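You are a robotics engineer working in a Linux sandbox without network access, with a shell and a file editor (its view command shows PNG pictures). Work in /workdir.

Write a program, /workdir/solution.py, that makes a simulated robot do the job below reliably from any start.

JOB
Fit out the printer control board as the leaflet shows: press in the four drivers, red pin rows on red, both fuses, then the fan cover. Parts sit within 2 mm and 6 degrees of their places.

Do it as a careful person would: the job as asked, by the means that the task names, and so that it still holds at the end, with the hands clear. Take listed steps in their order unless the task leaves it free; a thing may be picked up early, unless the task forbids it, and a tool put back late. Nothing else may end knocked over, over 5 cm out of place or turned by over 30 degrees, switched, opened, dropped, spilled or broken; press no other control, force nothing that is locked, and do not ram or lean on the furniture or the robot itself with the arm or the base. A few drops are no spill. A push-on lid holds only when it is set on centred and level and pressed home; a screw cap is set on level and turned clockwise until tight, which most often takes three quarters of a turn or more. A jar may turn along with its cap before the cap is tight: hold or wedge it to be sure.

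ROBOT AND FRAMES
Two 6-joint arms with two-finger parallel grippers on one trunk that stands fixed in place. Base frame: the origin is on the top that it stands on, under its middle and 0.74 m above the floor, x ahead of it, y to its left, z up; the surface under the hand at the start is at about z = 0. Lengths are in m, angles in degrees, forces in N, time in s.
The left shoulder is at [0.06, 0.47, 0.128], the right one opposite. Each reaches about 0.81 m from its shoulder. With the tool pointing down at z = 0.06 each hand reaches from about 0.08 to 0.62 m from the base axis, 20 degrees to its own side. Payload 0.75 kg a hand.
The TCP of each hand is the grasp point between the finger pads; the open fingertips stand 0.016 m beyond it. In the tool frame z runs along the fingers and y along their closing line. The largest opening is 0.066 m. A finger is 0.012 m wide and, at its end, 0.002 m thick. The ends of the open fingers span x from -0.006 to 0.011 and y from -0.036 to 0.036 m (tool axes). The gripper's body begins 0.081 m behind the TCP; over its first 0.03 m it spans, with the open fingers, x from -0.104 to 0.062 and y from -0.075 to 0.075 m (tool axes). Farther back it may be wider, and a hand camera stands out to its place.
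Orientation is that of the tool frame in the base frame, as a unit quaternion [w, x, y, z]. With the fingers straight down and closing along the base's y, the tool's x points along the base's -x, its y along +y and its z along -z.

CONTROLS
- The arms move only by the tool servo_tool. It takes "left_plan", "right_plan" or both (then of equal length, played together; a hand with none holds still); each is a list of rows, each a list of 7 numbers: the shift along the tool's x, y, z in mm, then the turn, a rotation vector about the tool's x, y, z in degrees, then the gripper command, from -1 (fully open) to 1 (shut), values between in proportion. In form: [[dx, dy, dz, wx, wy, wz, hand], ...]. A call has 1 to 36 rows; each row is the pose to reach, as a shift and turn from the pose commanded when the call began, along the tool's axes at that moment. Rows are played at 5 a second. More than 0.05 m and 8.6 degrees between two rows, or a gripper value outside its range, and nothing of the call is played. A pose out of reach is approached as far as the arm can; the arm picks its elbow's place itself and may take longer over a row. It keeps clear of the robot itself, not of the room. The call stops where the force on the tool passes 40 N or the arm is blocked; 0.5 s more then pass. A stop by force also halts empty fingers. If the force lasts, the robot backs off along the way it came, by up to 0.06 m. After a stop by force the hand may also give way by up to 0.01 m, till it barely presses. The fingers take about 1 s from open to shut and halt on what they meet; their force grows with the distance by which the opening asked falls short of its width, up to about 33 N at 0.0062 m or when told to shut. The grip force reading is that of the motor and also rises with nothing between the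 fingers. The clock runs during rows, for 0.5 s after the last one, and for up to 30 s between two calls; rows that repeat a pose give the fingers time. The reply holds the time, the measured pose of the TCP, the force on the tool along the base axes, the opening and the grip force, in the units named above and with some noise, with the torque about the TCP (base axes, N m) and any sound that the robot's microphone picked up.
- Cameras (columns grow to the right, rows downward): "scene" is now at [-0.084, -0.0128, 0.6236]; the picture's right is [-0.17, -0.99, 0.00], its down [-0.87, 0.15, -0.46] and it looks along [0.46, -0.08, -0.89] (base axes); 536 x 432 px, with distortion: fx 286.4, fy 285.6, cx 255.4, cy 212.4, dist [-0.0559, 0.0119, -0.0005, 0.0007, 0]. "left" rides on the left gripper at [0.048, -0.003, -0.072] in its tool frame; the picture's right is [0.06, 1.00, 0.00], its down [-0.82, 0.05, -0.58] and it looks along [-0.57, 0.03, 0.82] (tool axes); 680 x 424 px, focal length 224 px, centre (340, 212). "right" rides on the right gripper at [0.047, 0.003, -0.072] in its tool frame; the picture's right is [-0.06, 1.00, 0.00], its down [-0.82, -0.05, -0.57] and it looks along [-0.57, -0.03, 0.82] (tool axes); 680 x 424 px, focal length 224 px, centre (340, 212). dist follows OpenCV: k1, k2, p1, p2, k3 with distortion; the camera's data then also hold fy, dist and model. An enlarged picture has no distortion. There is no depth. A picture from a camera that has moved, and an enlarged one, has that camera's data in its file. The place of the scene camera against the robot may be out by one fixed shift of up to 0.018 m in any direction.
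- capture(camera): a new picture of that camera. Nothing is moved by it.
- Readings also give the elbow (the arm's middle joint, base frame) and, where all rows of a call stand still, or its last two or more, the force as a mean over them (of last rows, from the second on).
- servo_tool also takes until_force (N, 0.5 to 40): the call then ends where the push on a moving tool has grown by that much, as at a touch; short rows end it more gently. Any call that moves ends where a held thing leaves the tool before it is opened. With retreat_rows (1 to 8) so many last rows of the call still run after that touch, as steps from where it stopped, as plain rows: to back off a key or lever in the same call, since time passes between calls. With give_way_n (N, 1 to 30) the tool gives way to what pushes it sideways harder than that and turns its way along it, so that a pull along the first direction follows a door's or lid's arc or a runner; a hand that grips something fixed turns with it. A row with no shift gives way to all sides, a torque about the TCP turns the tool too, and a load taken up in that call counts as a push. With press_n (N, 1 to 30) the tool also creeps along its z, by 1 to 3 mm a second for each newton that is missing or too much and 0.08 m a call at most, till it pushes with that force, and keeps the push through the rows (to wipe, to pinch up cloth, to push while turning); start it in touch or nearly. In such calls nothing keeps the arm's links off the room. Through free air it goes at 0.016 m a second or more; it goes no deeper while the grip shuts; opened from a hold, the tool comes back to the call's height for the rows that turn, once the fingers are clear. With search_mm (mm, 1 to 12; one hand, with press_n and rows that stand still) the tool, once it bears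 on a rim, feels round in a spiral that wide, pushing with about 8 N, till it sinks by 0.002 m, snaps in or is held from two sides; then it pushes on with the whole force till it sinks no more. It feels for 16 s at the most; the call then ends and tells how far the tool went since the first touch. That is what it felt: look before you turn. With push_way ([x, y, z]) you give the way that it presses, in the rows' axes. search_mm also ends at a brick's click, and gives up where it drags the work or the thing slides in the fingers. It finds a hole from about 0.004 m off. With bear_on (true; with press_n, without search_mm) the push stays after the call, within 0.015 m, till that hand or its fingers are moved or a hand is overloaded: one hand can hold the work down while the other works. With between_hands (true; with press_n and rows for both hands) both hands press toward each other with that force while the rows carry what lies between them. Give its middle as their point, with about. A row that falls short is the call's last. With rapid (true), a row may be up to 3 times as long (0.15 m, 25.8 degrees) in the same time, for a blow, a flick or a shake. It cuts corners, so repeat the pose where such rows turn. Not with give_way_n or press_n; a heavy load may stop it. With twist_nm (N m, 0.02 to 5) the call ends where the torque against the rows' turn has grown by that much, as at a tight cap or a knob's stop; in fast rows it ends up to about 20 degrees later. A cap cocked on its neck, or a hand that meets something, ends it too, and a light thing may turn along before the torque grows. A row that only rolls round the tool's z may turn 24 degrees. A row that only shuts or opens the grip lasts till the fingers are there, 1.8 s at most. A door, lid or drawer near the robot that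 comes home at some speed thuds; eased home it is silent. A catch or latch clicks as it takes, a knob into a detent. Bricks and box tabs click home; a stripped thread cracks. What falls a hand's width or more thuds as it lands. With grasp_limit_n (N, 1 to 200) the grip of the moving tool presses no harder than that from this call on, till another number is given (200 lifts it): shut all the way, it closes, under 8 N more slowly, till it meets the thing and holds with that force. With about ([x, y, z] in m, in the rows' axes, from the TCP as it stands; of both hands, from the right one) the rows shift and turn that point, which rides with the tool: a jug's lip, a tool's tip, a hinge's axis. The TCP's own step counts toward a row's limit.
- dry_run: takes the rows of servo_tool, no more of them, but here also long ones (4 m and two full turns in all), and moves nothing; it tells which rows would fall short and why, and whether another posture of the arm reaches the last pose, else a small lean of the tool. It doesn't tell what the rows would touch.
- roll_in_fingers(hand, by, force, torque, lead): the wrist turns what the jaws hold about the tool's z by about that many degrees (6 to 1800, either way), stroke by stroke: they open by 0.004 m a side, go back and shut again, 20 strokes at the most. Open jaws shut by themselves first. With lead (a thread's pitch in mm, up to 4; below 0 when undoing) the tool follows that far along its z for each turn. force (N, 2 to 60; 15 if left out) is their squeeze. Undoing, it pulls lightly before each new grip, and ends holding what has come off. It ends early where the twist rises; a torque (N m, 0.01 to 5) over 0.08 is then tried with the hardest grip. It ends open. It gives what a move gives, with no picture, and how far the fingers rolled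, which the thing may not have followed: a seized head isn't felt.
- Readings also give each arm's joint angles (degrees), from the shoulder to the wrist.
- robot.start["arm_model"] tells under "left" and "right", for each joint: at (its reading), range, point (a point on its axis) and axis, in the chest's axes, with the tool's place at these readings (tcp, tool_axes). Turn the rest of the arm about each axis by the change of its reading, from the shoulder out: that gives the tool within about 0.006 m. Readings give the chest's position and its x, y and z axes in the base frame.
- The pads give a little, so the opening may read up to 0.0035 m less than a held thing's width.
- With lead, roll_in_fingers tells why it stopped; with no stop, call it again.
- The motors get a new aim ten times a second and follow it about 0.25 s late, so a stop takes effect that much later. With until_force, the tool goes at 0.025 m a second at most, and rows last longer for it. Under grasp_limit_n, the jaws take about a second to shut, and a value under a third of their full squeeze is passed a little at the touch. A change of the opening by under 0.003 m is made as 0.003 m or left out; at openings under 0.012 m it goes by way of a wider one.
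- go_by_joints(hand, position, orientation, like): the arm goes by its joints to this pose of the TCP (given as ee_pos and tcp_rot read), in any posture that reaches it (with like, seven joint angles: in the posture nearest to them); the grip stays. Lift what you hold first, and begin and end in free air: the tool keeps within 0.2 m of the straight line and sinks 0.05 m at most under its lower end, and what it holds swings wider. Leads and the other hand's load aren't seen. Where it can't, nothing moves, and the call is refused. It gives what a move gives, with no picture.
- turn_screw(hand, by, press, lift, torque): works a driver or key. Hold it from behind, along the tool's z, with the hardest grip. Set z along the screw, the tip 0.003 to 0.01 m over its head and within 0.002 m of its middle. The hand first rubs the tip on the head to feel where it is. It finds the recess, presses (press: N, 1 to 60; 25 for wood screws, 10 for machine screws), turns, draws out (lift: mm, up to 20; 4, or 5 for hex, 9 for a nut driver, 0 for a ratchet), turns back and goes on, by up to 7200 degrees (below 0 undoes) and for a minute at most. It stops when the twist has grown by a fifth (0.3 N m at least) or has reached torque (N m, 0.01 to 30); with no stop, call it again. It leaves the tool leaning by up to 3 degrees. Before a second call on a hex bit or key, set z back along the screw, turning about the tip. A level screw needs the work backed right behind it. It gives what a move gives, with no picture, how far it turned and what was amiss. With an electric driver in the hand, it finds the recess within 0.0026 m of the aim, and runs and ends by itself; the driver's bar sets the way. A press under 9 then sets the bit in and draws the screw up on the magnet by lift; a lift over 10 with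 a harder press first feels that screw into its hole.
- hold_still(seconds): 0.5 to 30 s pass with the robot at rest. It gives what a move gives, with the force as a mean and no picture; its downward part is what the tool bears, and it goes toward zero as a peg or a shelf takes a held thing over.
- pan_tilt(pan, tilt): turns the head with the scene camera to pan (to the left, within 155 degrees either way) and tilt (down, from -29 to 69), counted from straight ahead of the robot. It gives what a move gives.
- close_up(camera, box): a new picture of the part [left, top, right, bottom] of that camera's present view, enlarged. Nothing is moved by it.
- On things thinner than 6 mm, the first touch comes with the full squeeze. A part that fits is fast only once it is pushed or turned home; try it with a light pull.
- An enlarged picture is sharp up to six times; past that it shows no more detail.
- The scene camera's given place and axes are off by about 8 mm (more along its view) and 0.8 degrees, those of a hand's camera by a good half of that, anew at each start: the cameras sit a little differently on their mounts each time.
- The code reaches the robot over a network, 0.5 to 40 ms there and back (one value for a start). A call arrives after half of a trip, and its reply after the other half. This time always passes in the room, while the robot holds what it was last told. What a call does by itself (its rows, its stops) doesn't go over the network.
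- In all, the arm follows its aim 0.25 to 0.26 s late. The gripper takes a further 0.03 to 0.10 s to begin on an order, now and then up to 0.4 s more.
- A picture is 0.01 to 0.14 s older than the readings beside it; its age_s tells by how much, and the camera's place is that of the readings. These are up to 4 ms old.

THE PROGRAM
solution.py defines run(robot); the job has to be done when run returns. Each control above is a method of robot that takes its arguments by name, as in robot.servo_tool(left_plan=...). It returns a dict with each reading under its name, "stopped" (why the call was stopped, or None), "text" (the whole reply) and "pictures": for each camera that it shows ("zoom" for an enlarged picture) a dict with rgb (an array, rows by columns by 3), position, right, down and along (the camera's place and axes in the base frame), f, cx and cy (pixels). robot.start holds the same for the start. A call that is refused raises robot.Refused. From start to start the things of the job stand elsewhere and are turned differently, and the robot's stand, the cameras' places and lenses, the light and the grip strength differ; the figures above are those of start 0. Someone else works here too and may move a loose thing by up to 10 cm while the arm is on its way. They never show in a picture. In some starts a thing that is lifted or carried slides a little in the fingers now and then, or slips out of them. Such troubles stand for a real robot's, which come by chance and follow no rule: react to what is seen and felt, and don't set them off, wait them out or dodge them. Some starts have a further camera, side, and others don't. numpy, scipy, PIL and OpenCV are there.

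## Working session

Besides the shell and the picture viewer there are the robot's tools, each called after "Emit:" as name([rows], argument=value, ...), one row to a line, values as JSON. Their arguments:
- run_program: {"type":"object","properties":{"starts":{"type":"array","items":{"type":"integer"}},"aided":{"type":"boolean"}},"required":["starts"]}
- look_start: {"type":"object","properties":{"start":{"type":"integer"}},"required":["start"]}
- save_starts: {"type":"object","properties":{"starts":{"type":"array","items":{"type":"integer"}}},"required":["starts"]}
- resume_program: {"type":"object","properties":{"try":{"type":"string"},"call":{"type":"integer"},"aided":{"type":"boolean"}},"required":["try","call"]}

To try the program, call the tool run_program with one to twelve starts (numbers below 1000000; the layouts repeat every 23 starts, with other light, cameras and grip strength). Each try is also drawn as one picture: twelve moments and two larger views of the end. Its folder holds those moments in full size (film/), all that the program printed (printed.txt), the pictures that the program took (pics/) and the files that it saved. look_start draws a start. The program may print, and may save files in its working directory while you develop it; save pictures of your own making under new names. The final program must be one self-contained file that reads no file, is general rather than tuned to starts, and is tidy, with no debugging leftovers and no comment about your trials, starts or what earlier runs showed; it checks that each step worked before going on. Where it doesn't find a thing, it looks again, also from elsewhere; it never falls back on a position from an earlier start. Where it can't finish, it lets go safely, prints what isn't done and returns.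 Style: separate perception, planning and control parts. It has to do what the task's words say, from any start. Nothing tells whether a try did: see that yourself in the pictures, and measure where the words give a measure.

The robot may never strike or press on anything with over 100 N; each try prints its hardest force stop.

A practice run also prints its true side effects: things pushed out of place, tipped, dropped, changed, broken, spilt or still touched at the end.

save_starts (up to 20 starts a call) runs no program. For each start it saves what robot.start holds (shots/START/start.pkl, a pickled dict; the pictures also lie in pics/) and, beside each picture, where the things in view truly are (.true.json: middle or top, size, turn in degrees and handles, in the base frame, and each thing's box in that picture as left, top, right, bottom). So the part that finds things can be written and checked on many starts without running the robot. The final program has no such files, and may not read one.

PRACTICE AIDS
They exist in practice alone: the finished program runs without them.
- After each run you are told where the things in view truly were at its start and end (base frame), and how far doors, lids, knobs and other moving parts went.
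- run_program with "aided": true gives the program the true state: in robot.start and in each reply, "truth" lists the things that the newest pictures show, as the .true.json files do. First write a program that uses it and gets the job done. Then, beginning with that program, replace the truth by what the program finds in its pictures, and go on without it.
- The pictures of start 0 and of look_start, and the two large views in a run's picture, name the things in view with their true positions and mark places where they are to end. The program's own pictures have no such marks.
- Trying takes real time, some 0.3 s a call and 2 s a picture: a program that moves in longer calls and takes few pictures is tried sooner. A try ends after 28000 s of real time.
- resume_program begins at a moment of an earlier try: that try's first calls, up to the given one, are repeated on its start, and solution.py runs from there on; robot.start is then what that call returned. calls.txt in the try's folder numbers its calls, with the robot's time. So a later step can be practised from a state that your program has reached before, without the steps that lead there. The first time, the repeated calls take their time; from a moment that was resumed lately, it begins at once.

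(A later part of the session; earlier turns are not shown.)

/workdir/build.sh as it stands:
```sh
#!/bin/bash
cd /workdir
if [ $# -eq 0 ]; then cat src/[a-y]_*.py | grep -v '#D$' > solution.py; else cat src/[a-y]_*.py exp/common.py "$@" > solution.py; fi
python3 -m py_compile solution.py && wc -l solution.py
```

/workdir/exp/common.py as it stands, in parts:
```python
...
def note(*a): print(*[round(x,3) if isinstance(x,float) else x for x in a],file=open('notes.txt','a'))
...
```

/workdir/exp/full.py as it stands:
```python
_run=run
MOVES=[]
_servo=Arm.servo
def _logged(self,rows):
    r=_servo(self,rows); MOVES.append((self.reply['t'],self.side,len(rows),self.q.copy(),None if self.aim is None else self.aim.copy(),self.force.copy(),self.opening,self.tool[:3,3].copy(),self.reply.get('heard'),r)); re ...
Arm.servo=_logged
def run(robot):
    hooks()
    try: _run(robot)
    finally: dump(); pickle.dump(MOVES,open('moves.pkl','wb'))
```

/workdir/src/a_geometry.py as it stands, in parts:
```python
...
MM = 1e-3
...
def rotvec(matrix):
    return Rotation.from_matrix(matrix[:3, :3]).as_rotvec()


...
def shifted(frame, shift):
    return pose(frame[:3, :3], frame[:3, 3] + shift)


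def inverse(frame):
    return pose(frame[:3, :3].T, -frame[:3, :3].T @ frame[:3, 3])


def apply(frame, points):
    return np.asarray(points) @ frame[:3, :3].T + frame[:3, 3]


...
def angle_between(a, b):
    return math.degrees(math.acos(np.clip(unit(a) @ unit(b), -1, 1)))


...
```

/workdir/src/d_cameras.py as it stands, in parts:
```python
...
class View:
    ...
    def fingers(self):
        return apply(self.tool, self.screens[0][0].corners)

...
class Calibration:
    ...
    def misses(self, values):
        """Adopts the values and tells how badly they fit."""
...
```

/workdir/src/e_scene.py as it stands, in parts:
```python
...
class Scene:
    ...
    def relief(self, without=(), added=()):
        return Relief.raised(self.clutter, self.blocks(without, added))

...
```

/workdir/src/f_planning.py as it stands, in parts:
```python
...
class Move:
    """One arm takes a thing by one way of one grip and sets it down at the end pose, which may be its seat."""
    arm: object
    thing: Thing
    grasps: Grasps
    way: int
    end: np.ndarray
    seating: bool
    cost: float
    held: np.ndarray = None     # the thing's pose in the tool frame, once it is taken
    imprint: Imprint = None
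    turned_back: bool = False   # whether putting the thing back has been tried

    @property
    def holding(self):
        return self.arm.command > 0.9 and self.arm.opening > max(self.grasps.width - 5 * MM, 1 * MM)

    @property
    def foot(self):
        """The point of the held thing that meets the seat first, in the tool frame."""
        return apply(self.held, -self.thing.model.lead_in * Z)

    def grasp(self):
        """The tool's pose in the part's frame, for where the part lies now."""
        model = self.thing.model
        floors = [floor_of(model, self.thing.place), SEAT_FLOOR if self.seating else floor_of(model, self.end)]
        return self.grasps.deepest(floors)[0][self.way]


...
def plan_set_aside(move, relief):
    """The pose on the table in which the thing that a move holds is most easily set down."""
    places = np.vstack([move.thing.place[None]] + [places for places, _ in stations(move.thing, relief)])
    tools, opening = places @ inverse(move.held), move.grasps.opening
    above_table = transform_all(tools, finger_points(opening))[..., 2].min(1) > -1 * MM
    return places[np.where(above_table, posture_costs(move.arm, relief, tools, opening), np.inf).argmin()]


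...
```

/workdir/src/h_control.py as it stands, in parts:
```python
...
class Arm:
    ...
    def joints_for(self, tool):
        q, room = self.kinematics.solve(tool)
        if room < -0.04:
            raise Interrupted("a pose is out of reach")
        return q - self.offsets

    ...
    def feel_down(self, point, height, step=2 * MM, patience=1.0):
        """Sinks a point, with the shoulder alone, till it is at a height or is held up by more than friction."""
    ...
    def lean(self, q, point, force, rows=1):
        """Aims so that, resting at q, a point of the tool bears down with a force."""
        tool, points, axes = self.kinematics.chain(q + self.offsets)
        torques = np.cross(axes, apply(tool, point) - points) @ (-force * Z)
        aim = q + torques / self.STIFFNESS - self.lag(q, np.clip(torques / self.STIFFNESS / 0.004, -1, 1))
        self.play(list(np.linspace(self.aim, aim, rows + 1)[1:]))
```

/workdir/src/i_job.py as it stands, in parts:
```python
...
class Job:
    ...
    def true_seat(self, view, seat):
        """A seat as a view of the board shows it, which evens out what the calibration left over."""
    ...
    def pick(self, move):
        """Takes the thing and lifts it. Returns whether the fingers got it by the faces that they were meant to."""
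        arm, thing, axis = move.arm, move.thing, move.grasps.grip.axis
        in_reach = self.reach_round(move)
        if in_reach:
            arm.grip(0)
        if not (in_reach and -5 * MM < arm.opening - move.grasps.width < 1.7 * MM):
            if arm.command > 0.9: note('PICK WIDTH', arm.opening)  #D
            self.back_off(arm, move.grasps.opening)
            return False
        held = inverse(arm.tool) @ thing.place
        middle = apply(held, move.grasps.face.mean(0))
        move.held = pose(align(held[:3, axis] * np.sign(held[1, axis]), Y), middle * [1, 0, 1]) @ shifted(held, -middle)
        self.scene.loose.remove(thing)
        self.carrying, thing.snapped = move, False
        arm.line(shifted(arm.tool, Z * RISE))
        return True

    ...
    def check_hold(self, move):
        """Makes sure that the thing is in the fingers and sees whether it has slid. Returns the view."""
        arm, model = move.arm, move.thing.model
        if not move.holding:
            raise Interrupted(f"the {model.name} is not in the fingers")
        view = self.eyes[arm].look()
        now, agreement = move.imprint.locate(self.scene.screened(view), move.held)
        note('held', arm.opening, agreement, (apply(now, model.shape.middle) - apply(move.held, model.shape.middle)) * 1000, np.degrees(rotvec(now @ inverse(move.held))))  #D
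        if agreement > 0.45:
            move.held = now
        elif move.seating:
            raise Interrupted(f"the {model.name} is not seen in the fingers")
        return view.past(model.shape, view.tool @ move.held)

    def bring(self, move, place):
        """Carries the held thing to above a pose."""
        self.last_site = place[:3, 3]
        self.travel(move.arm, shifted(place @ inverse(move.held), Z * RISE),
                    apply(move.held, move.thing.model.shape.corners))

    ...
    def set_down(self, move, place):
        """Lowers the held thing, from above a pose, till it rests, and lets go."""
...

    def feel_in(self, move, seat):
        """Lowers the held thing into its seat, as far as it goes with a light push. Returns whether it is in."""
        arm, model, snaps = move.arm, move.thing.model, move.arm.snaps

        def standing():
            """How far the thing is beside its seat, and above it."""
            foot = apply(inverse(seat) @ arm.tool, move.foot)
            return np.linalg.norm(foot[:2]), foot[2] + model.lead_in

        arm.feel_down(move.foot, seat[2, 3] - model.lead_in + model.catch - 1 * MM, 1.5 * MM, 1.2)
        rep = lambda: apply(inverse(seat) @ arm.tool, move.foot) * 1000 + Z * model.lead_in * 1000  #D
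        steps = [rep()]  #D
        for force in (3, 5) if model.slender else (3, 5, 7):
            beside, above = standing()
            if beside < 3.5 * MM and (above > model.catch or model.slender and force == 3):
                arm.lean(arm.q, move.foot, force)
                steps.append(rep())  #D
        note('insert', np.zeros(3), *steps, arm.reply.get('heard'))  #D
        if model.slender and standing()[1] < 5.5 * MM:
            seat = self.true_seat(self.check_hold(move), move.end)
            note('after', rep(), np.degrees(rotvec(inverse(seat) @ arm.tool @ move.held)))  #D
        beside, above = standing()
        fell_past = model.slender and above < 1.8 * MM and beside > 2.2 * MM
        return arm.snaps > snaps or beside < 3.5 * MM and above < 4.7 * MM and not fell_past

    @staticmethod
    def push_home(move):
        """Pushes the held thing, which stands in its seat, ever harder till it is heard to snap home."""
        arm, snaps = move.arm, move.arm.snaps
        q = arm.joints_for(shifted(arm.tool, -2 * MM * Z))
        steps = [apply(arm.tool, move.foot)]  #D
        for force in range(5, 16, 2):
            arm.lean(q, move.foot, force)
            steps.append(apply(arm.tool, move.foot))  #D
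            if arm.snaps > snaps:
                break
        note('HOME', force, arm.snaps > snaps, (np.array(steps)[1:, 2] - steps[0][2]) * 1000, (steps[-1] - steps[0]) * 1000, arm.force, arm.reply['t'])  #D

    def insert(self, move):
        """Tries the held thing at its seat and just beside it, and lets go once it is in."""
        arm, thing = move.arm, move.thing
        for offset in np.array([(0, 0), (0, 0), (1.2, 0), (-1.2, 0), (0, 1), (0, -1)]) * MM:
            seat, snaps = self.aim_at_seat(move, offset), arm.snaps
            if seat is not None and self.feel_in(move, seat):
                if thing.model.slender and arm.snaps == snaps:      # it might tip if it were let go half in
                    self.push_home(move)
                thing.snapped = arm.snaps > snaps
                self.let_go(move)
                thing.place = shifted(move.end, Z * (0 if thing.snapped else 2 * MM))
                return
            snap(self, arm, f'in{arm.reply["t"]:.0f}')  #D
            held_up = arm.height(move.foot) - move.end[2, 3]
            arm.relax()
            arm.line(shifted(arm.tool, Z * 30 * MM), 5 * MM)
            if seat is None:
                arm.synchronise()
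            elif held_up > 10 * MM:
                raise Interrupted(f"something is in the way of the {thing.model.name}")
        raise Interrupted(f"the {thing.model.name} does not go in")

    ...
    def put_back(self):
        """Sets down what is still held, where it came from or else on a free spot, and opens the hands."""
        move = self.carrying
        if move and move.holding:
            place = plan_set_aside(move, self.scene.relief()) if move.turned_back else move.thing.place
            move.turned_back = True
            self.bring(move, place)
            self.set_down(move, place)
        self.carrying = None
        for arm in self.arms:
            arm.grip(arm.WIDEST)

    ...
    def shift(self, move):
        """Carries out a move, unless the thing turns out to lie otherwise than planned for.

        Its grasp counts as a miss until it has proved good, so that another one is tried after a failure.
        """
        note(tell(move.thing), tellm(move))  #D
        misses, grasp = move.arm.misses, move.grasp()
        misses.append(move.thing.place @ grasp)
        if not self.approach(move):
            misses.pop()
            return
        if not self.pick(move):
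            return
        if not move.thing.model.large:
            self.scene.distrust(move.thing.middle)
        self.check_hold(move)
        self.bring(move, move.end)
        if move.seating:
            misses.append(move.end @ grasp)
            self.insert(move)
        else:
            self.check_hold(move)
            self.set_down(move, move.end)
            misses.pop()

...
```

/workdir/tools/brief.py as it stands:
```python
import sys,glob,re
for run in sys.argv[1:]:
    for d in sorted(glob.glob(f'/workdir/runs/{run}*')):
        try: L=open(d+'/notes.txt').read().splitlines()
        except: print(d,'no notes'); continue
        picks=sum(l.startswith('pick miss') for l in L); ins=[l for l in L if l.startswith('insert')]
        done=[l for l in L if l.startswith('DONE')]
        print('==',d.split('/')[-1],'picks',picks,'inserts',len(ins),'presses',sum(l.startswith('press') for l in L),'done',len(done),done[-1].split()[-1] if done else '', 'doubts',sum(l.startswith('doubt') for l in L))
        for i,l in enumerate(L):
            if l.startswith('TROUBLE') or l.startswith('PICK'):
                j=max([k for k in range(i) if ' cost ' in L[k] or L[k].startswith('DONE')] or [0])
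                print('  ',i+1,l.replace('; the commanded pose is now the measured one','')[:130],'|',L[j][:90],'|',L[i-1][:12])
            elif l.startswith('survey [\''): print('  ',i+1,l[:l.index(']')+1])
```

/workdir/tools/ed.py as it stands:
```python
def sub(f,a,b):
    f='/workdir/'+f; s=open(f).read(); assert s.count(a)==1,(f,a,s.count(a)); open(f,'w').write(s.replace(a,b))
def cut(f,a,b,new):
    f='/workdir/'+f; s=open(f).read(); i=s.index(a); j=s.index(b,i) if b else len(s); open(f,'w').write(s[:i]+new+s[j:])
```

```bash
cd /workdir && python3 - <<'E'
exec(open('/workdir/tools/ed.py').read())
sub('src/f_planning.py','''    held: np.ndarray = None     # the thing's pose in the tool frame, once it is taken
''','''    taken: np.ndarray = None    # the thing's pose in the tool frame as it was taken
    held: np.ndarray = None     # and as it is now
''')
sub('src/f_planning.py','''    def grasp(self):
''','''    def standing(self, seat):
        """How far the held thing's foot is beside a seat, and how far the thing is above it."""
        foot = apply(inverse(seat) @ self.arm.tool, self.foot)
        return np.linalg.norm(foot[:2]), foot[2] + self.thing.model.lead_in

    def landing(self, place):
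        """How the thing comes down at a pose if the hand is turned as planned, though it has slid in the fingers."""
        shape, slid = self.thing.model.shape, place @ inverse(self.taken) @ self.held
        shift = apply(place, shape.middle) - apply(slid, shape.middle)
        shift[2] = apply(place, shape.corners)[:, 2].min() - apply(slid, shape.corners)[:, 2].min()
        return shifted(slid, shift)

    def grasp(self):
''')
sub('src/f_planning.py','tools, opening = places @ inverse(move.held), move.grasps.opening','tools, opening = places @ inverse(move.taken), move.grasps.opening')
sub('src/i_job.py','''        self.scene.loose.remove(thing)
        self.carrying, thing.snapped = move, False
''','''        self.scene.loose.remove(thing)
        self.carrying, move.taken, thing.snapped = move, move.held, False
''')
sub('src/i_job.py','''            place = plan_set_aside(move, self.scene.relief()) if move.turned_back else move.thing.place
''','''            place = move.landing(plan_set_aside(move, self.scene.relief()) if move.turned_back else move.thing.place)
''')
sub('src/i_job.py','''        self.bring(move, move.end)
        if move.seating:
            misses.append(move.end @ grasp)
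            self.insert(move)
        else:
            self.check_hold(move)
            self.set_down(move, move.end)
''','''        if move.seating:
            self.bring(move, move.end)
            misses.append(move.end @ grasp)
            self.insert(move)
        else:
            self.bring(move, move.landing(move.end))
            self.check_hold(move)
            self.set_down(move, move.landing(move.end))
''')
cut('src/i_job.py','    def feel_in(self, move, seat):','    def insert(self, move):','''    def feel_in(self, move, seat):
        """Lowers the held thing into its seat, as far as it goes with a light push. Returns whether it is in."""
        arm, model, snaps = move.arm, move.thing.model, move.arm.snaps
        arm.feel_down(move.foot, seat[2, 3] - model.lead_in + model.catch - 1 * MM, 1.5 * MM, 1.2)
        rep = lambda: apply(inverse(seat) @ arm.tool, move.foot) * 1000 + Z * model.lead_in * 1000  #D
        steps = [rep()]  #D
        forces, enough = ((3, 5), 5.2 * MM) if model.slender else ((3, 5, 7), model.catch)
        for force in forces:
            beside, above = move.standing(seat)
            if beside < 3.5 * MM and above > enough:
                arm.lean(arm.q, move.foot, force)
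                steps.append(rep())  #D
        note('insert', np.zeros(3), *steps, arm.reply.get('heard'))  #D
        beside, above = move.standing(seat)
        if arm.snaps > snaps:
            return True
        if model.slender:
            return above < 5.8 * MM and self.push_home(move)
        return beside < 3.5 * MM and above < 4.7 * MM

    def push_home(self, move):
        """Pushes a slender thing home while it is held, as it would tip if let go half in. Returns whether it went."""
        arm, snaps = move.arm, move.arm.snaps
        seat = self.true_seat(self.check_hold(move), move.end)
        beside, above = move.standing(seat)
        note('after', apply(inverse(seat) @ arm.tool, move.foot) * 1000 + Z * 6.5, np.degrees(rotvec(inverse(seat) @ arm.tool @ move.held)))  #D
        if beside > 2.8 * MM or above > 5.7 * MM or angle_between((arm.tool @ move.held)[:3, 2], Z) > 7:
            return False
        q, start = arm.joints_for(shifted(arm.tool, -2 * MM * Z)), apply(arm.tool, move.foot)
        for force in (5, 7, 9, 11):
            arm.lean(q, move.foot, force)
            moved = apply(arm.tool, move.foot) - start
            note('HOME', force, arm.snaps > snaps, moved * 1000, arm.force, arm.reply['t'])  #D
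            if arm.snaps > snaps:
                return True
            if np.linalg.norm(moved[:2]) > 4 * MM or above + moved[2] < -2 * MM:
                return False
        return move.standing(self.true_seat(self.check_hold(move), move.end))[1] < 1.5 * MM

''')
sub('src/i_job.py','''                if thing.model.slender and arm.snaps == snaps:      # it might tip if it were let go half in
                    self.push_home(move)
''','')
E
./build.sh exp/full.py; grep -n "t:\|^ *[0-9]" runs/058_start206/calls.txt | head -3; awk '$0 ~ /8(3[5-9]|4[0-1])\./' runs/058_start206/calls.txt | head -12 | cut -c1-120; sed -n 1,200p exp/resume.py | cut -c1-200 | head -20; ls tools dev
```

```text
2359 solution.py
1:1 0.8 s go_by_joints
2:2 1.5 s servo_tool
3:3 2.4 s servo_tool
673 835.7 s servo_tool
674 837.4 s servo_tool
675 837.4 s capture
676 837.5 s close_up
677 837.8 s close_up
678 837.8 s close_up
_init=Job.__init__
def _init2(self,robot):
    robot.start['pictures']={s:robot.capture(camera=s)['pictures'][s] for s in ('left','right')}
    _init(self,robot)
Job.__init__=_init2
dev:
b1.py
b2.py
b3.py
b4.py
board.py
cover.py
cover_grid.py
dry.py
dry2.py
dry3.py
dry4.py
dry5.py
dryrows.pkl
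dryset.pkl
fing.py
force.py
fplaces.pkl
fric.py
grasp_grid.py
ident.py
idf.py
imp.py
kin.py
leaf.py
look1.py
mast.py
mast2.py
mem.py
parts.py
places3.pkl
plan.py
plan1.py
regress.py
regress2.py
seat1.py
seat2.py
seat3.py
sup.py
supp.py
sync.py
take2.py
where.py
why.py

tools:
at.py
ba.py
brief.py
drops.py
ed.py
fuse.py
ins.py
ins2.py
lagm.py
lib.py
mont.py
mv.py
pick.py
show.py
```

Emit:
run_program(starts=[206,208,209,210,211,212,213,214])

```text
start 206: the program ran to its end; ended at 1105 s after 988 calls; force stops 0; side effects: none; picture: runs/059_start206/film.png
truly, at the start (base frame, m): white motor driver middle [0.111, -0.052, 0.008], turned 81.0 degrees; white motor driver middle [0.192, -0.074, 0.008], turned -35.0 degrees; purple motor driver middle [0.335, -0.181, 0.008], turned -69.0 degrees; green motor driver middle [0.407, -0.119, 0.008], turned -15.0 degrees; red blade fuse middle [0.277, -0.339, 0.002], turned 121.0 degrees; blue blade fuse middle [0.116, -0.217, 0.002], turned 52.0 degrees; fan cover middle [0.305, 0.115, 0.029], turned -11.0 degrees; hot end clamp middle [0.425, 0.44, 0.013], turned -90.0 degrees; hot end fan middle [0.425, 0.515, 0.005], turned -90.0 degrees; hot end middle [0.403, 0.375, 0.011], turned -90.0 degrees; carriage back plate middle [0.31, 0.515, 0.027], turned -90.0 degrees; fan guard middle [0.425, 0.587, 0.004], turned -90.0 degrees; print head leaflet middle [0.619, 0.515, 0.133], turned -90.0 degrees; fan shroud middle [0.39, 0.31, 0.023], turned -90.0 degrees; thumb nut middle [0.39, 0.65, 0.007], turned 90.0 degrees; wheel spacer middle [0.217, 0.493, 0.005], turned 90.0 degrees
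truly, at the end (base frame, m): white motor driver middle [0.328, -0.014, 0.025], turned -90.0 degrees; white motor driver middle [0.328, 0.018, 0.025], turned -90.0 degrees; purple motor driver middle [0.328, -0.046, 0.025], turned -91.0 degrees; green motor driver middle [0.328, -0.078, 0.025], turned -90.0 degrees; red blade fuse middle [0.276, 0.015, 0.023], turned 87.0 degrees; blue blade fuse middle [0.276, -0.025, 0.022], turned 90.0 degrees; fan cover middle [0.328, -0.03, 0.034], turned 90.0 degrees; wheel spacer middle [0.217, 0.449, 0.005], turned 90.0 degrees; carriage front plate middle [0.27, 0.325, 0.014], turned -90.0 degrees; carriage back plate middle [0.31, 0.515, 0.027], turned -90.0 degrees; wheel spacer middle [0.217, 0.493, 0.005], turned 90.0 degrees; hot end middle [0.403, 0.375, 0.011], turned -90.0 degrees; wheel spacer middle [0.217, 0.537, 0.005], turned 90.0 degrees; hot end clamp middle [0.425, 0.44, 0.013], turned -90.0 degrees; fan shroud middle [0.39, 0.31, 0.023], turned -90.0 degrees; wheel spacer middle [0.217, 0.581, 0.005], turned 90.0 degrees
All parts are pressed home.

start 208: the program ran to its end; ended at 1221 s after 959 calls; force stops 0; side effects: none; picture: runs/059_start208/film.png
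truly, at the start (base frame, m): white motor driver middle [0.171, -0.349, 0.008], turned -122.0 degrees; white motor driver middle [0.457, -0.218, 0.008], turned -30.0 degrees; purple motor driver middle [0.35, -0.257, 0.008], turned 174.0 degrees; green motor driver middle [0.461, -0.032, 0.008], turned -70.0 degrees; red blade fuse middle [0.334, -0.126, 0.007], turned -28.0 degrees; blue blade fuse middle [0.416, -0.034, 0.002], turned -81.0 degrees; fan cover middle [0.376, 0.128, 0.024], turned -9.0 degrees; hot end clamp middle [0.425, 0.44, 0.013], turned -90.0 degrees; hot end fan middle [0.425, 0.515, 0.005], turned -90.0 degrees; hot end middle [0.403, 0.375, 0.011], turned -90.0 degrees; carriage back plate middle [0.31, 0.515, 0.027], turned -90.0 degrees; print head leaflet middle [0.619, 0.515, 0.133], turned -90.0 degrees; fan guard middle [0.425, 0.587, 0.004], turned -90.0 degrees; fan shroud middle [0.39, 0.31, 0.023], turned -90.0 degrees; thumb nut middle [0.39, 0.65, 0.007], turned 90.0 degrees; wheel spacer middle [0.217, 0.493, 0.005], turned 90.0 degrees
truly, at the end (base frame, m): red blade fuse middle [0.276, 0.015, 0.022], turned 90.0 degrees; fan cover middle [0.328, -0.03, 0.034], turned 90.0 degrees; wheel spacer middle [0.217, 0.449, 0.005], turned 90.0 degrees; carriage front plate middle [0.27, 0.325, 0.014], turned -90.0 degrees; wheel spacer middle [0.217, 0.493, 0.005], turned 90.0 degrees; carriage back plate middle [0.31, 0.515, 0.027], turned -90.0 degrees; hot end middle [0.403, 0.375, 0.011], turned -90.0 degrees; wheel spacer middle [0.217, 0.537, 0.005], turned 90.0 degrees; hot end clamp middle [0.425, 0.44, 0.013], turned -90.0 degrees; fan shroud middle [0.39, 0.31, 0.023], turned -90.0 degrees; wheel spacer middle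 [0.217, 0.581, 0.005], turned 90.0 degrees; hot end fan middle [0.425, 0.515, 0.005], turned -90.0 degrees; yellow air duct middle [0.364, 0.231, 0.011], turned -90.0 degrees; fuse holder middle [0.235, -0.198, 0.006], turned -90.0 degrees; green air duct middle [0.42, 0.241, 0.011], turned -90.0 degrees; fan guard middle [0.425, 0.587, 0.004], turned -90.0 degrees
Looking again: the right arm stopped: stopped in row 22 (right hand): the held thing left the tool; the commanded pose is now the measured one
All parts are pressed home.

start 209: the program ran to its end; ended at 1280 s after 1050 calls; force stops 0; side effects: none; picture: runs/059_start209/film.png
truly, at the start (base frame, m): white motor driver middle [0.451, -0.282, 0.008], turned -46.0 degrees; green motor driver middle [0.245, -0.317, 0.008], turned 65.0 degrees; red blade fuse middle [0.314, -0.186, 0.002], turned 126.0 degrees; blue blade fuse middle [0.462, -0.047, 0.002], turned -180.0 degrees; fan cover middle [0.419, 0.094, 0.024], turned 117.0 degrees; yellow air duct middle [0.364, 0.231, 0.011], turned -90.0 degrees; control board leaflet middle [0.614, 0.029, 0.133], turned -91.0 degrees; green air duct middle [0.42, 0.241, 0.011], turned -90.0 degrees; fuse holder middle [0.235, -0.198, 0.006], turned -90.0 degrees; fan shroud middle [0.39, 0.31, 0.023], turned -90.0 degrees; carriage front plate middle [0.27, 0.325, 0.014], turned -90.0 degrees; hot end middle [0.403, 0.375, 0.011], turned -90.0 degrees
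truly, at the end (base frame, m): white motor driver middle [0.328, 0.018, 0.025], turned -90.0 degrees; white motor driver middle [0.328, -0.014, 0.025], turned -90.0 degrees; purple motor driver middle [0.328, -0.046, 0.025], turned -90.0 degrees; green motor driver middle [0.328, -0.078, 0.025], turned -90.0 degrees; fan cover middle [0.328, -0.03, 0.034], turned 90.0 degrees; carriage front plate middle [0.27, 0.325, 0.014], turned -90.0 degrees; carriage back plate middle [0.31, 0.515, 0.027], turned -90.0 degrees; hot end middle [0.403, 0.375, 0.011], turned -90.0 degrees; fan shroud middle [0.39, 0.31, 0.023], turned -90.0 degrees; hot end fan middle [0.425, 0.515, 0.005], turned -90.0 degrees; green air duct middle [0.42, 0.241, 0.011], turned -90.0 degrees; fuse holder middle [0.235, -0.198, 0.006], turned -90.0 degrees; fan guard middle [0.425, 0.587, 0.004], turned -90.0 degrees; print head leaflet middle [0.619, 0.515, 0.133], turned -90.0 degrees
Looking again: the blue fuse is not where it was
All parts are pressed home.

start 210: the program ran to its end; ended at 1099 s after 954 calls; force stops 0; side effects: none; picture: runs/059_start210/film.png
truly, at the start (base frame, m): white motor driver middle [0.223, -0.111, 0.008], turned 71.0 degrees; white motor driver middle [0.36, -0.209, 0.008], turned 7.0 degrees; purple motor driver middle [0.398, -0.023, 0.008], turned -105.0 degrees; green motor driver middle [0.221, -0.276, 0.008], turned -83.0 degrees; red blade fuse middle [0.427, -0.147, 0.002], turned -61.0 degrees; blue blade fuse middle [0.148, -0.136, 0.002], turned 0.0 degrees; fan cover middle [0.206, 0.16, 0.024], turned 20.0 degrees; yellow air duct middle [0.364, 0.231, 0.011], turned -90.0 degrees; green air duct middle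 [0.42, 0.241, 0.011], turned -90.0 degrees; fuse holder middle [0.235, -0.198, 0.006], turned -90.0 degrees; fan shroud middle [0.39, 0.31, 0.023], turned -90.0 degrees; carriage front plate middle [0.27, 0.325, 0.014], turned -90.0 degrees; control board leaflet middle [0.574, -0.142, 0.133], turned -82.0 degrees; hot end middle [0.403, 0.375, 0.011], turned -90.0 degrees; hot end clamp middle [0.425, 0.44, 0.013], turned -90.0 degrees
truly, at the end (base frame, m): white motor driver middle [0.328, 0.018, 0.025], turned -90.0 degrees; white motor driver middle [0.328, -0.014, 0.025], turned -90.0 degrees; purple motor driver middle [0.328, -0.046, 0.025], turned -90.0 degrees; red blade fuse middle [0.276, 0.015, 0.022], turned 90.0 degrees; fan cover middle [0.328, -0.03, 0.034], turned -90.0 degrees; carriage front plate middle [0.27, 0.325, 0.014], turned -90.0 degrees; carriage back plate middle [0.31, 0.515, 0.027], turned -90.0 degrees; hot end middle [0.403, 0.375, 0.011], turned -90.0 degrees; hot end clamp middle [0.425, 0.44, 0.013], turned -90.0 degrees; fan shroud middle [0.39, 0.31, 0.023], turned -90.0 degrees; hot end fan middle [0.425, 0.515, 0.005], turned -90.0 degrees; yellow air duct middle [0.364, 0.231, 0.011], turned -90.0 degrees; fuse holder middle [0.235, -0.198, 0.006], turned -90.0 degrees; carriage wheel middle [0.281, 0.65, 0.005], turned 90.0 degrees; fan guard middle [0.425, 0.587, 0.004], turned -90.0 degrees; carriage wheel middle [0.225, 0.65, 0.005], turned 90.0 degrees
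All parts are pressed home.

start 211: the program ran to its end; ended at 1381 s after 1213 calls; force stops 0; side effects: none; picture: runs/059_start211/film.png
truly, at the start (base frame, m): white motor driver middle [0.187, -0.239, 0.008], turned 58.0 degrees; white motor driver middle [0.409, -0.21, 0.008], turned -5.0 degrees; purple motor driver middle [0.427, 0.119, 0.008], turned -91.0 degrees; green motor driver middle [0.226, 0.019, 0.008], turned -131.0 degrees; red blade fuse middle [0.196, -0.049, 0.002], turned 132.0 degrees; blue blade fuse middle [0.377, 0.071, 0.006], turned 4.0 degrees; fan cover middle [0.186, 0.186, 0.024], turned 75.0 degrees; fuse holder middle [0.235, -0.148, 0.006], turned -90.0 degrees; yellow air duct middle [0.364, 0.281, 0.011], turned -90.0 degrees; green air duct middle [0.42, 0.291, 0.011], turned -90.0 degrees; control board leaflet middle [0.598, 0.057, 0.133], turned -94.0 degrees; fan shroud middle [0.39, 0.36, 0.023], turned -90.0 degrees; carriage front plate middle [0.27, 0.375, 0.014], turned -90.0 degrees; hot end middle [0.403, 0.425, 0.011], turned -90.0 degrees; hot end clamp middle [0.425, 0.49, 0.013], turned -90.0 degrees; wheel spacer middle [0.217, 0.499, 0.005], turned 90.0 degrees
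truly, at the end (base frame, m): red blade fuse middle [0.276, 0.065, 0.023], turned -90.0 degrees; blue blade fuse middle [0.276, 0.025, 0.022], turned 90.0 degrees; fan cover middle [0.328, 0.02, 0.034], turned 90.0 degrees; carriage front plate middle [0.27, 0.375, 0.014], turned -90.0 degrees; wheel spacer middle [0.217, 0.499, 0.005], turned 90.0 degrees; fan shroud middle [0.39, 0.36, 0.023], turned -90.0 degrees; hot end middle [0.403, 0.425, 0.011], turned -90.0 degrees; wheel spacer middle [0.217, 0.543, 0.005], turned 90.0 degrees; carriage back plate middle [0.31, 0.565, 0.027], turned -90.0 degrees; yellow air duct middle [0.364, 0.281, 0.011], turned -90.0 degrees; hot end clamp middle [0.425, 0.49, 0.013], turned -90.0 degrees; wheel spacer middle [0.217, 0.587, 0.005], turned 90.0 degrees; green air duct middle [0.42, 0.291, 0.011], turned -90.0 degrees; wheel spacer middle [0.217, 0.631, 0.005], turned 90.0 degrees; hot end fan middle [0.425, 0.565, 0.005], turned -90.0 degrees; fan guard middle [0.425, 0.637, 0.004], turned -90.0 degrees
Looking again: the white driver is not where it was
Looking again: the red fuse is not seen in the fingers
All parts are pressed home.

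start 212: the program ran to its end; ended at 1206 s after 991 calls; force stops 0; side effects: none; picture: runs/059_start212/film.png
truly, at the start (base frame, m): white motor driver middle [0.324, -0.235, 0.008], turned 152.0 degrees; white motor driver middle [0.396, -0.139, 0.008], turned 142.0 degrees; purple motor driver middle [0.162, 0.047, 0.008], turned -117.0 degrees; green motor driver middle [0.229, -0.022, 0.008], turned 49.0 degrees; red blade fuse middle [0.061, -0.13, 0.002], turned 177.0 degrees; blue blade fuse middle [0.389, -0.299, 0.002], turned 4.0 degrees; fan cover middle [0.411, 0.067, 0.024], turned 130.0 degrees; fuse holder middle [0.235, -0.198, 0.006], turned -90.0 degrees; yellow air duct middle [0.364, 0.231, 0.011], turned -90.0 degrees; control board leaflet middle [0.61, 0.004, 0.133], turned -91.0 degrees; green air duct middle [0.42, 0.241, 0.011], turned -90.0 degrees; fan shroud middle [0.39, 0.31, 0.023], turned -90.0 degrees; carriage front plate middle [0.27, 0.325, 0.014], turned -90.0 degrees; hot end middle [0.403, 0.375, 0.011], turned -90.0 degrees
truly, at the end (base frame, m): white motor driver middle [0.328, -0.014, 0.025], turned -90.0 degrees; white motor driver middle [0.328, 0.018, 0.025], turned -90.0 degrees; purple motor driver middle [0.328, -0.046, 0.025], turned -90.0 degrees; green motor driver middle [0.328, -0.078, 0.025], turned -90.0 degrees; red blade fuse middle [0.276, 0.015, 0.022], turned 89.0 degrees; blue blade fuse middle [0.276, -0.025, 0.023], turned 89.0 degrees; fan cover middle [0.328, -0.03, 0.034], turned 90.0 degrees; wheel spacer middle [0.217, 0.449, 0.005], turned 90.0 degrees; wheel spacer middle [0.217, 0.493, 0.005], turned 90.0 degrees; carriage front plate middle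 [0.27, 0.325, 0.014], turned -90.0 degrees; carriage back plate middle [0.31, 0.515, 0.027], turned -90.0 degrees; wheel spacer middle [0.217, 0.537, 0.005], turned 90.0 degrees; hot end middle [0.403, 0.375, 0.011], turned -90.0 degrees; hot end clamp middle [0.425, 0.44, 0.013], turned -90.0 degrees; fan shroud middle [0.39, 0.31, 0.023], turned -90.0 degrees; wheel spacer middle [0.217, 0.581, 0.005], turned 90.0 degrees
Looking again: the left arm stopped: stopped in row 22 (left hand): the held thing left the tool; the commanded pose is now the measured one
Looking again: the right arm stopped: out of reach
All parts are pressed home.

start 213: the program ran to its end; ended at 1142 s after 998 calls; force stops 0; side effects: none; picture: runs/059_start213/film.png
truly, at the start (base frame, m): white motor driver middle [0.317, -0.173, 0.008], turned -134.0 degrees; white motor driver middle [0.395, -0.279, 0.008], turned -34.0 degrees; purple motor driver middle [0.187, -0.107, 0.008], turned -49.0 degrees; green motor driver middle [0.383, -0.198, 0.008], turned 88.0 degrees; red blade fuse middle [0.141, -0.193, 0.002], turned -176.0 degrees; blue blade fuse middle [0.309, 0.115, 0.002], turned 35.0 degrees; fan cover middle [0.192, 0.118, 0.024], turned -173.0 degrees; control board leaflet middle [0.582, -0.043, 0.133], turned -93.0 degrees; yellow air duct middle [0.364, 0.231, 0.011], turned -90.0 degrees; green air duct middle [0.42, 0.241, 0.011], turned -90.0 degrees; fuse holder middle [0.235, -0.198, 0.006], turned -90.0 degrees; fan shroud middle [0.39, 0.31, 0.023], turned -90.0 degrees; carriage front plate middle [0.27, 0.325, 0.014], turned -90.0 degrees; hot end middle [0.403, 0.375, 0.011], turned -90.0 degrees
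truly, at the end (base frame, m): red blade fuse middle [0.276, 0.015, 0.023], turned 88.0 degrees; blue blade fuse middle [0.276, -0.025, 0.022], turned 90.0 degrees; fan cover middle [0.328, -0.03, 0.034], turned -90.0 degrees; wheel spacer middle [0.217, 0.449, 0.005], turned 90.0 degrees; carriage front plate middle [0.27, 0.325, 0.014], turned -90.0 degrees; wheel spacer middle [0.217, 0.493, 0.005], turned 90.0 degrees; carriage back plate middle [0.31, 0.515, 0.027], turned -90.0 degrees; wheel spacer middle [0.217, 0.537, 0.005], turned 90.0 degrees; hot end middle [0.403, 0.375, 0.011], turned -90.0 degrees; hot end clamp middle [0.425, 0.44, 0.013], turned -90.0 degrees; fan shroud middle [0.39, 0.31, 0.023], turned -90.0 degrees; wheel spacer middle [0.217, 0.581, 0.005], turned 90.0 degrees; hot end fan middle [0.425, 0.515, 0.005], turned -90.0 degrees; yellow air duct middle [0.364, 0.231, 0.011], turned -90.0 degrees; fuse holder middle [0.235, -0.198, 0.006], turned -90.0 degrees; carriage wheel middle [0.281, 0.65, 0.005], turned 90.0 degrees
All parts are pressed home.

start 214: the program ran to its end; ended at 1213 s after 941 calls; force stops 0; side effects: none; picture: runs/059_start214/film.png
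truly, at the start (base frame, m): white motor driver middle [0.264, -0.29, 0.008], turned -63.0 degrees; purple motor driver middle [0.423, -0.123, 0.008], turned 101.0 degrees; green motor driver middle [0.375, -0.129, 0.008], turned -1.0 degrees; red blade fuse middle [0.424, -0.013, 0.002], turned 60.0 degrees; fan cover middle [0.193, 0.203, 0.024], turned -180.0 degrees; control board leaflet middle [0.575, 0.08, 0.133], turned -90.0 degrees; yellow air duct middle [0.364, 0.281, 0.011], turned -90.0 degrees; green air duct middle [0.42, 0.291, 0.011], turned -90.0 degrees; fuse holder middle [0.216, -0.168, 0.006], turned -103.0 degrees; fan shroud middle [0.39, 0.36, 0.023], turned -90.0 degrees; carriage front plate middle [0.27, 0.375, 0.014], turned -90.0 degrees; hot end middle [0.403, 0.425, 0.011], turned -90.0 degrees
truly, at the end (base frame, m): white motor driver middle [0.328, 0.068, 0.025], turned -91.0 degrees; purple motor driver middle [0.328, 0.004, 0.025], turned -89.0 degrees; green motor driver middle [0.328, -0.028, 0.025], turned -90.0 degrees; red blade fuse middle [0.276, 0.065, 0.022], turned 90.0 degrees; blue blade fuse middle [0.276, 0.025, 0.022], turned 90.0 degrees; fan cover middle [0.328, 0.02, 0.034], turned 90.0 degrees; carriage front plate middle [0.27, 0.375, 0.014], turned -90.0 degrees; fan shroud middle [0.39, 0.36, 0.023], turned -90.0 degrees; hot end middle [0.403, 0.425, 0.011], turned -90.0 degrees; carriage back plate middle [0.31, 0.565, 0.027], turned -90.0 degrees; green air duct middle [0.42, 0.291, 0.011], turned -90.0 degrees; hot end fan middle [0.425, 0.565, 0.005], turned -90.0 degrees; fuse holder middle [0.216, -0.168, 0.006], turned -103.0 degrees; fan guard middle [0.425, 0.637, 0.004], turned -90.0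 degrees; print head leaflet middle [0.618, 0.565, 0.133], turned -90.0 degrees
All parts are pressed home.
```

```bash
cd /workdir && cp -r src src_ok059 && for d in runs/059*; do grep -h "^after\|^HOME" $d/notes.txt | cut -c1-62 | tr '\n' '|' | sed 's/|after/\nafter/g' | cut -c1-230; echo; done | grep -v '^$'; python3 tools/brief.py 059 | cut -c1-220 | head -40
```

```text
after [-1.08  0.22  5.85] [-1.01  1.64  0.95]
after [-1.12 -0.18  4.41] [-0.23  0.64 -0.2 ]|HOME 5 True [ 0.11 -0.   -2.82] [3.3 5.4 9.6] 842.3
after [-1.58 -0.53  6.09] [ 0.5   1.34 -0.35]
after [-1.49  0.06  4.74] [-0.46  0.29  0.45]|HOME 5 False [-1.62 -0.49 -0.91] [ 0.6  1.7 14.2] 946.2|HOME 7 True [-4.7  -0.48 -5.03] [ 2.9  5.4 13. ] 947.0|
after [ 0.16 -0.14  4.26] [-0.2  -0.92  0.02]|HOME 5 True [-1.49 -0.16 -3.54] [3.2 2.4 8.4] 933.9
after [0.35 0.   3.7 ] [-0.1  -1.4  -0.24]|HOME 5 False [ 0.08 -0.27 -0.56] [ 3.9  3.3 13.9] 1023.4|HOME 7 True [-2.2  -0.28 -4.38] [ 4.5  6.8 12.9] 1024.1|
after [-0.69  0.09  3.07] [ 0.08  1.3  -0.34]|HOME 5 False [-2.28 -0.32 -1.94] [2.6 1.6 9. ] 985.7|HOME 7 True [-2.57 -0.12 -3.76] [ 3.1  3.1 11.3] 986.4
after [-0.29  0.1   4.37] [ 0.19  1.13 -0.25]|HOME 5 False [-0.08 -0.1  -1.7 ] [ 2.5  4.8 12.6] 1117.8|HOME 7 True [-2.03 -0.37 -4.45] [5.1 6.9 9.7] 1118.7|
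after [1.28 0.12 3.78] [-0.05 -0.4  -0.38]|HOME 5 False [-1.66 -0.15 -1.34] [ 0.4  4.1 13.2] 767.6|HOME 7 True [-4.52 -0.31 -5.11] [ 0.9  3.8 13.3] 768.4
after [-1.3  -0.17  4.45] [ 0.04 -0.95 -0.06]|HOME 5 False [-1.51  0.11 -1.26] [ 1.4  1.7 14.8] 906.0|HOME 7 False [-3.89  0.04 -3.65] [ 0.2  3.3 14.9] 906.7|HOME 9 True [-7.38  0.46 -7.31] [ 1.   9.8 15.5] 907.4|
after [-0.14  0.06  5.4 ] [0.22 0.13 0.1 ]|HOME 5 False [ 0.37  0.02 -0.12] [ 6.3 -6.7 18.4] 807.7|HOME 7 False [ 3.32  0.18 -1.33] [ 10.1 -12.4  20.4] 808.5|HOME 9 False [ 8.5   4.78 -9.66] [ 0.7  0.1 14.5] 809.2
after [ 0.01 -1.04  5.72] [-0.41 -0.45 -0.21]
after [-1.52  1.06  0.56] [ 0.37  0.14 -0.23]|HOME 5 False [ 0.55  0.59 -0.42] [ 1.3 -0.9 18.2] 977.4|HOME 7 False [ 0.76  0.68 -0.43] [-3.3  1.5 21.9] 978.1|HOME 9 False [ 0.89  0.66 -0.43] [ 0.1 -1.9 25.8] 978.9|HOME 11 False [ 
after [-0.6  -0.17  4.68] [-0.29 -0.15 -0.04]|HOME 5 False [ 0.02  0.01 -0.84] [ 3.3 -2.6 11.6] 1053.1|HOME 7 False [ 0.03  0.05 -1.36] [ 3.4 -2.  12.6] 1053.8|HOME 9 False [-0.01  0.26 -1.58] [ 5.2 -1.  13.6] 1054.5|HOME 11 False
after [-0.77  0.05  4.89] [ 0.35  0.29 -0.21]|HOME 5 False [ 0.1   0.39 -0.91] [ 2.7 -0.7 11.7] 1077.3|HOME 7 False [ 0.09  0.47 -1.35] [ 4.2 -3.  12.8] 1078.0|HOME 9 False [ 0.17  0.44 -1.83] [ 5.5 -5.1 14.3] 1078.7|HOME 11 False
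after [-0.21  0.23  4.96] [0.85 1.65 0.53]|HOME 5 False [ 0.05  0.07 -0.41] [ 2.8 -1.3 10.5] 1097.7|HOME 7 False [ 0.04  0.07 -1.43] [ 2.3  0.  13. ] 1098.4|HOME 9 False [ 0.05  0.16 -1.65] [ 1.5 -0.4 12.3] 1099.2|HOME 11 False [ 
after [-0.74  0.11  5.17] [-0.24 -2.47 -0.29]|HOME 5 False [ 0.11  0.15 -0.93] [ 2.6 -4.2 11.8] 1119.7|HOME 7 False [ 0.15  0.13 -2.21] [ 6.1 -8.8 14.4] 1120.4|HOME 9 False [ 0.27  0.2  -2.38] [ 5.9 -6.5 10.3] 1121.2|HOME 11 True 
after [ 0.54 -0.31  4.98] [-0.06 -0.69  0.21]|HOME 5 False [ 0.19 -0.44 -2.26] [ 2.   7.4 13.1] 1256.8|HOME 7 True [-0.9  -0.58 -5.6 ] [ 4.1  7.7 12.9] 1257.5|
after [-0.36  0.11  4.96] [ 0.35 -1.39 -0.39]|HOME 5 False [-0.08 -0.09 -1.7 ] [ 2.6  3.8 13.8] 941.7|HOME 7 True [-2.46 -0.39 -4.81] [ 4.2  6.9 11.1] 942.4
after [ 0.09 -0.34  5.19] [ 0.07  0.41 -0.27]|HOME 5 False [ 0.15 -0.12 -0.91] [ 3.5  5.7 12.6] 1025.8|HOME 7 True [-2.83 -0.25 -4.72] [5.  8.3 8.9] 1026.5|
after [-0.93 -0.13  4.29] [ 0.48  0.79 -0.62]|HOME 5 False [-1.2  -0.11 -1.46] [ 2.1  4.9 13.9] 787.0|HOME 7 True [-4.31 -0.03 -4.5 ] [ 3.8  6.  11.8] 787.7
after [-1.14 -0.2   5.38] [-0.38  0.9   0.12]|HOME 5 False [-0.14 -0.02 -1.71] [ 3.   0.8 13.9] 869.5|HOME 7 True [-2.56  0.11 -6.14] [ 3.2  5.  12. ] 870.2|
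after [ 0.69 -0.05  4.93] [-0.44  0.07 -0.44]|HOME 5 False [-0.04  0.05 -2.53] [ 2.5  4.8 13.8] 897.5|HOME 7 True [-1.61 -0.12 -5.8 ] [ 4.6  7.  10.8] 898.3
after [ 0.16 -0.26  4.48] [-0.64  0.22  0.55]|HOME 5 False [-0.17 -0.02 -1.25] [ 4.2  2.8 10.4] 1038.5|HOME 7 True [-2.45 -0.12 -5.53] [ 4.3  8.  10.5] 1039.2|
== 059_start206 picks 0 inserts 11 presses 8 done 7 1095.0 doubts 0
== 059_start208 picks 0 inserts 6 presses 7 done 7 1209.5 doubts 3
   192 TROUBLE 1128.4 the right arm stopped: stopped in row 22 (right hand): the held thing left the tool | faC(230,-339,29.0;120,0) right grip0 tilt 12->12 to SEAT cost 1.10 | held 0.039 0
== 059_start209 picks 0 inserts 7 presses 7 done 7 1270.9 doubts 12
   36 PICK WIDTH 0.0 | blF(335,-44,14.2;123,81) right grip0 tilt 7->11 to blF(150,110,2.2;60,87) cost 5.07 | cover 22.54 
   38 TROUBLE 379.3 the blue fuse is not where it was | blF(333,-44,22.0;142,86) left grip0 tilt -8->-5 to blF(150,110,2.2;0,87) cost 1.33 | blF(333,-44,
== 059_start210 picks 0 inserts 7 presses 8 done 7 1089.3 doubts 0
== 059_start211 picks 0 inserts 13 presses 7 done 7 1371.7 doubts 0
   3 TROUBLE 166.2 the white driver is not where it was | whD(188,-235,7.5;-33,105) right grip0 tilt -33->58 to whD(250,-300,12.3;40,14) cost 2.55 | whD(188,-235
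   123 TROUBLE 812.4 the red fuse is not seen in the fingers | reF(202,-47,2.2;41,87) left grip0 tilt -31->56 to SEAT cost 4.16 | held 0.017 0
   240 PICK WIDTH 0.011 | blF(383,71,5.5;7,89) left grip2 tilt 24->5 to blF(150,-40,2.2;100,87) cost 6.89 | cover 17.043
== 059_start212 picks 0 inserts 8 presses 7 done 7 1196.3 doubts 0
   82 TROUBLE 585.6 the left arm stopped: stopped in row 22 (left hand): the held thing left the tool | grD(244,-21,7.5;-41,105) left grip0 tilt -33->58 to grD(150,50,12.3;140,14) cost 3.97 | held 0.013 0
   85 TROUBLE 659.6 the right arm stopped: out of reach | grD(30,66,9.9;-11,105) right grip1 tilt 57->-50 to grD(150,50,12.3;-80,14) cost 5.84 | grD(30,66,9.
== 059_start213 picks 0 inserts 9 presses 7 done 7 1130.0 doubts 0
   176 PICK STALLED 77.462 13.494 | faC(191,118,24.0;-82,90) left grip0 tilt 42->-48 to faC(150,80,29.0;20,0) cost 2.72 | cover 77.462
   181 PICK STALLED 109.792 14.854 | faC(193,115,22.4;-156,90) left grip0 tilt 2->2 to faC(150,80,24.0;-160,90) cost 3.05 | cover 109.79
   186 PICK STALLED 114.204 0.0 | faC(193,109,22.5;97,91) left grip0 tilt 23->22 to faC(150,80,24.0;-40,90) cost 3.52 | cover 114.20
   193 PICK STALLED 83.202 0.0 | faC(198,98,24.0;-65,90) left grip0 tilt -6->-6 to faC(150,180,24.0;-20,90) cost 4.03 | cover 83.202
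== 059_start214 picks 0 inserts 7 presses 7 done 7 1200.6 doubts 0
```

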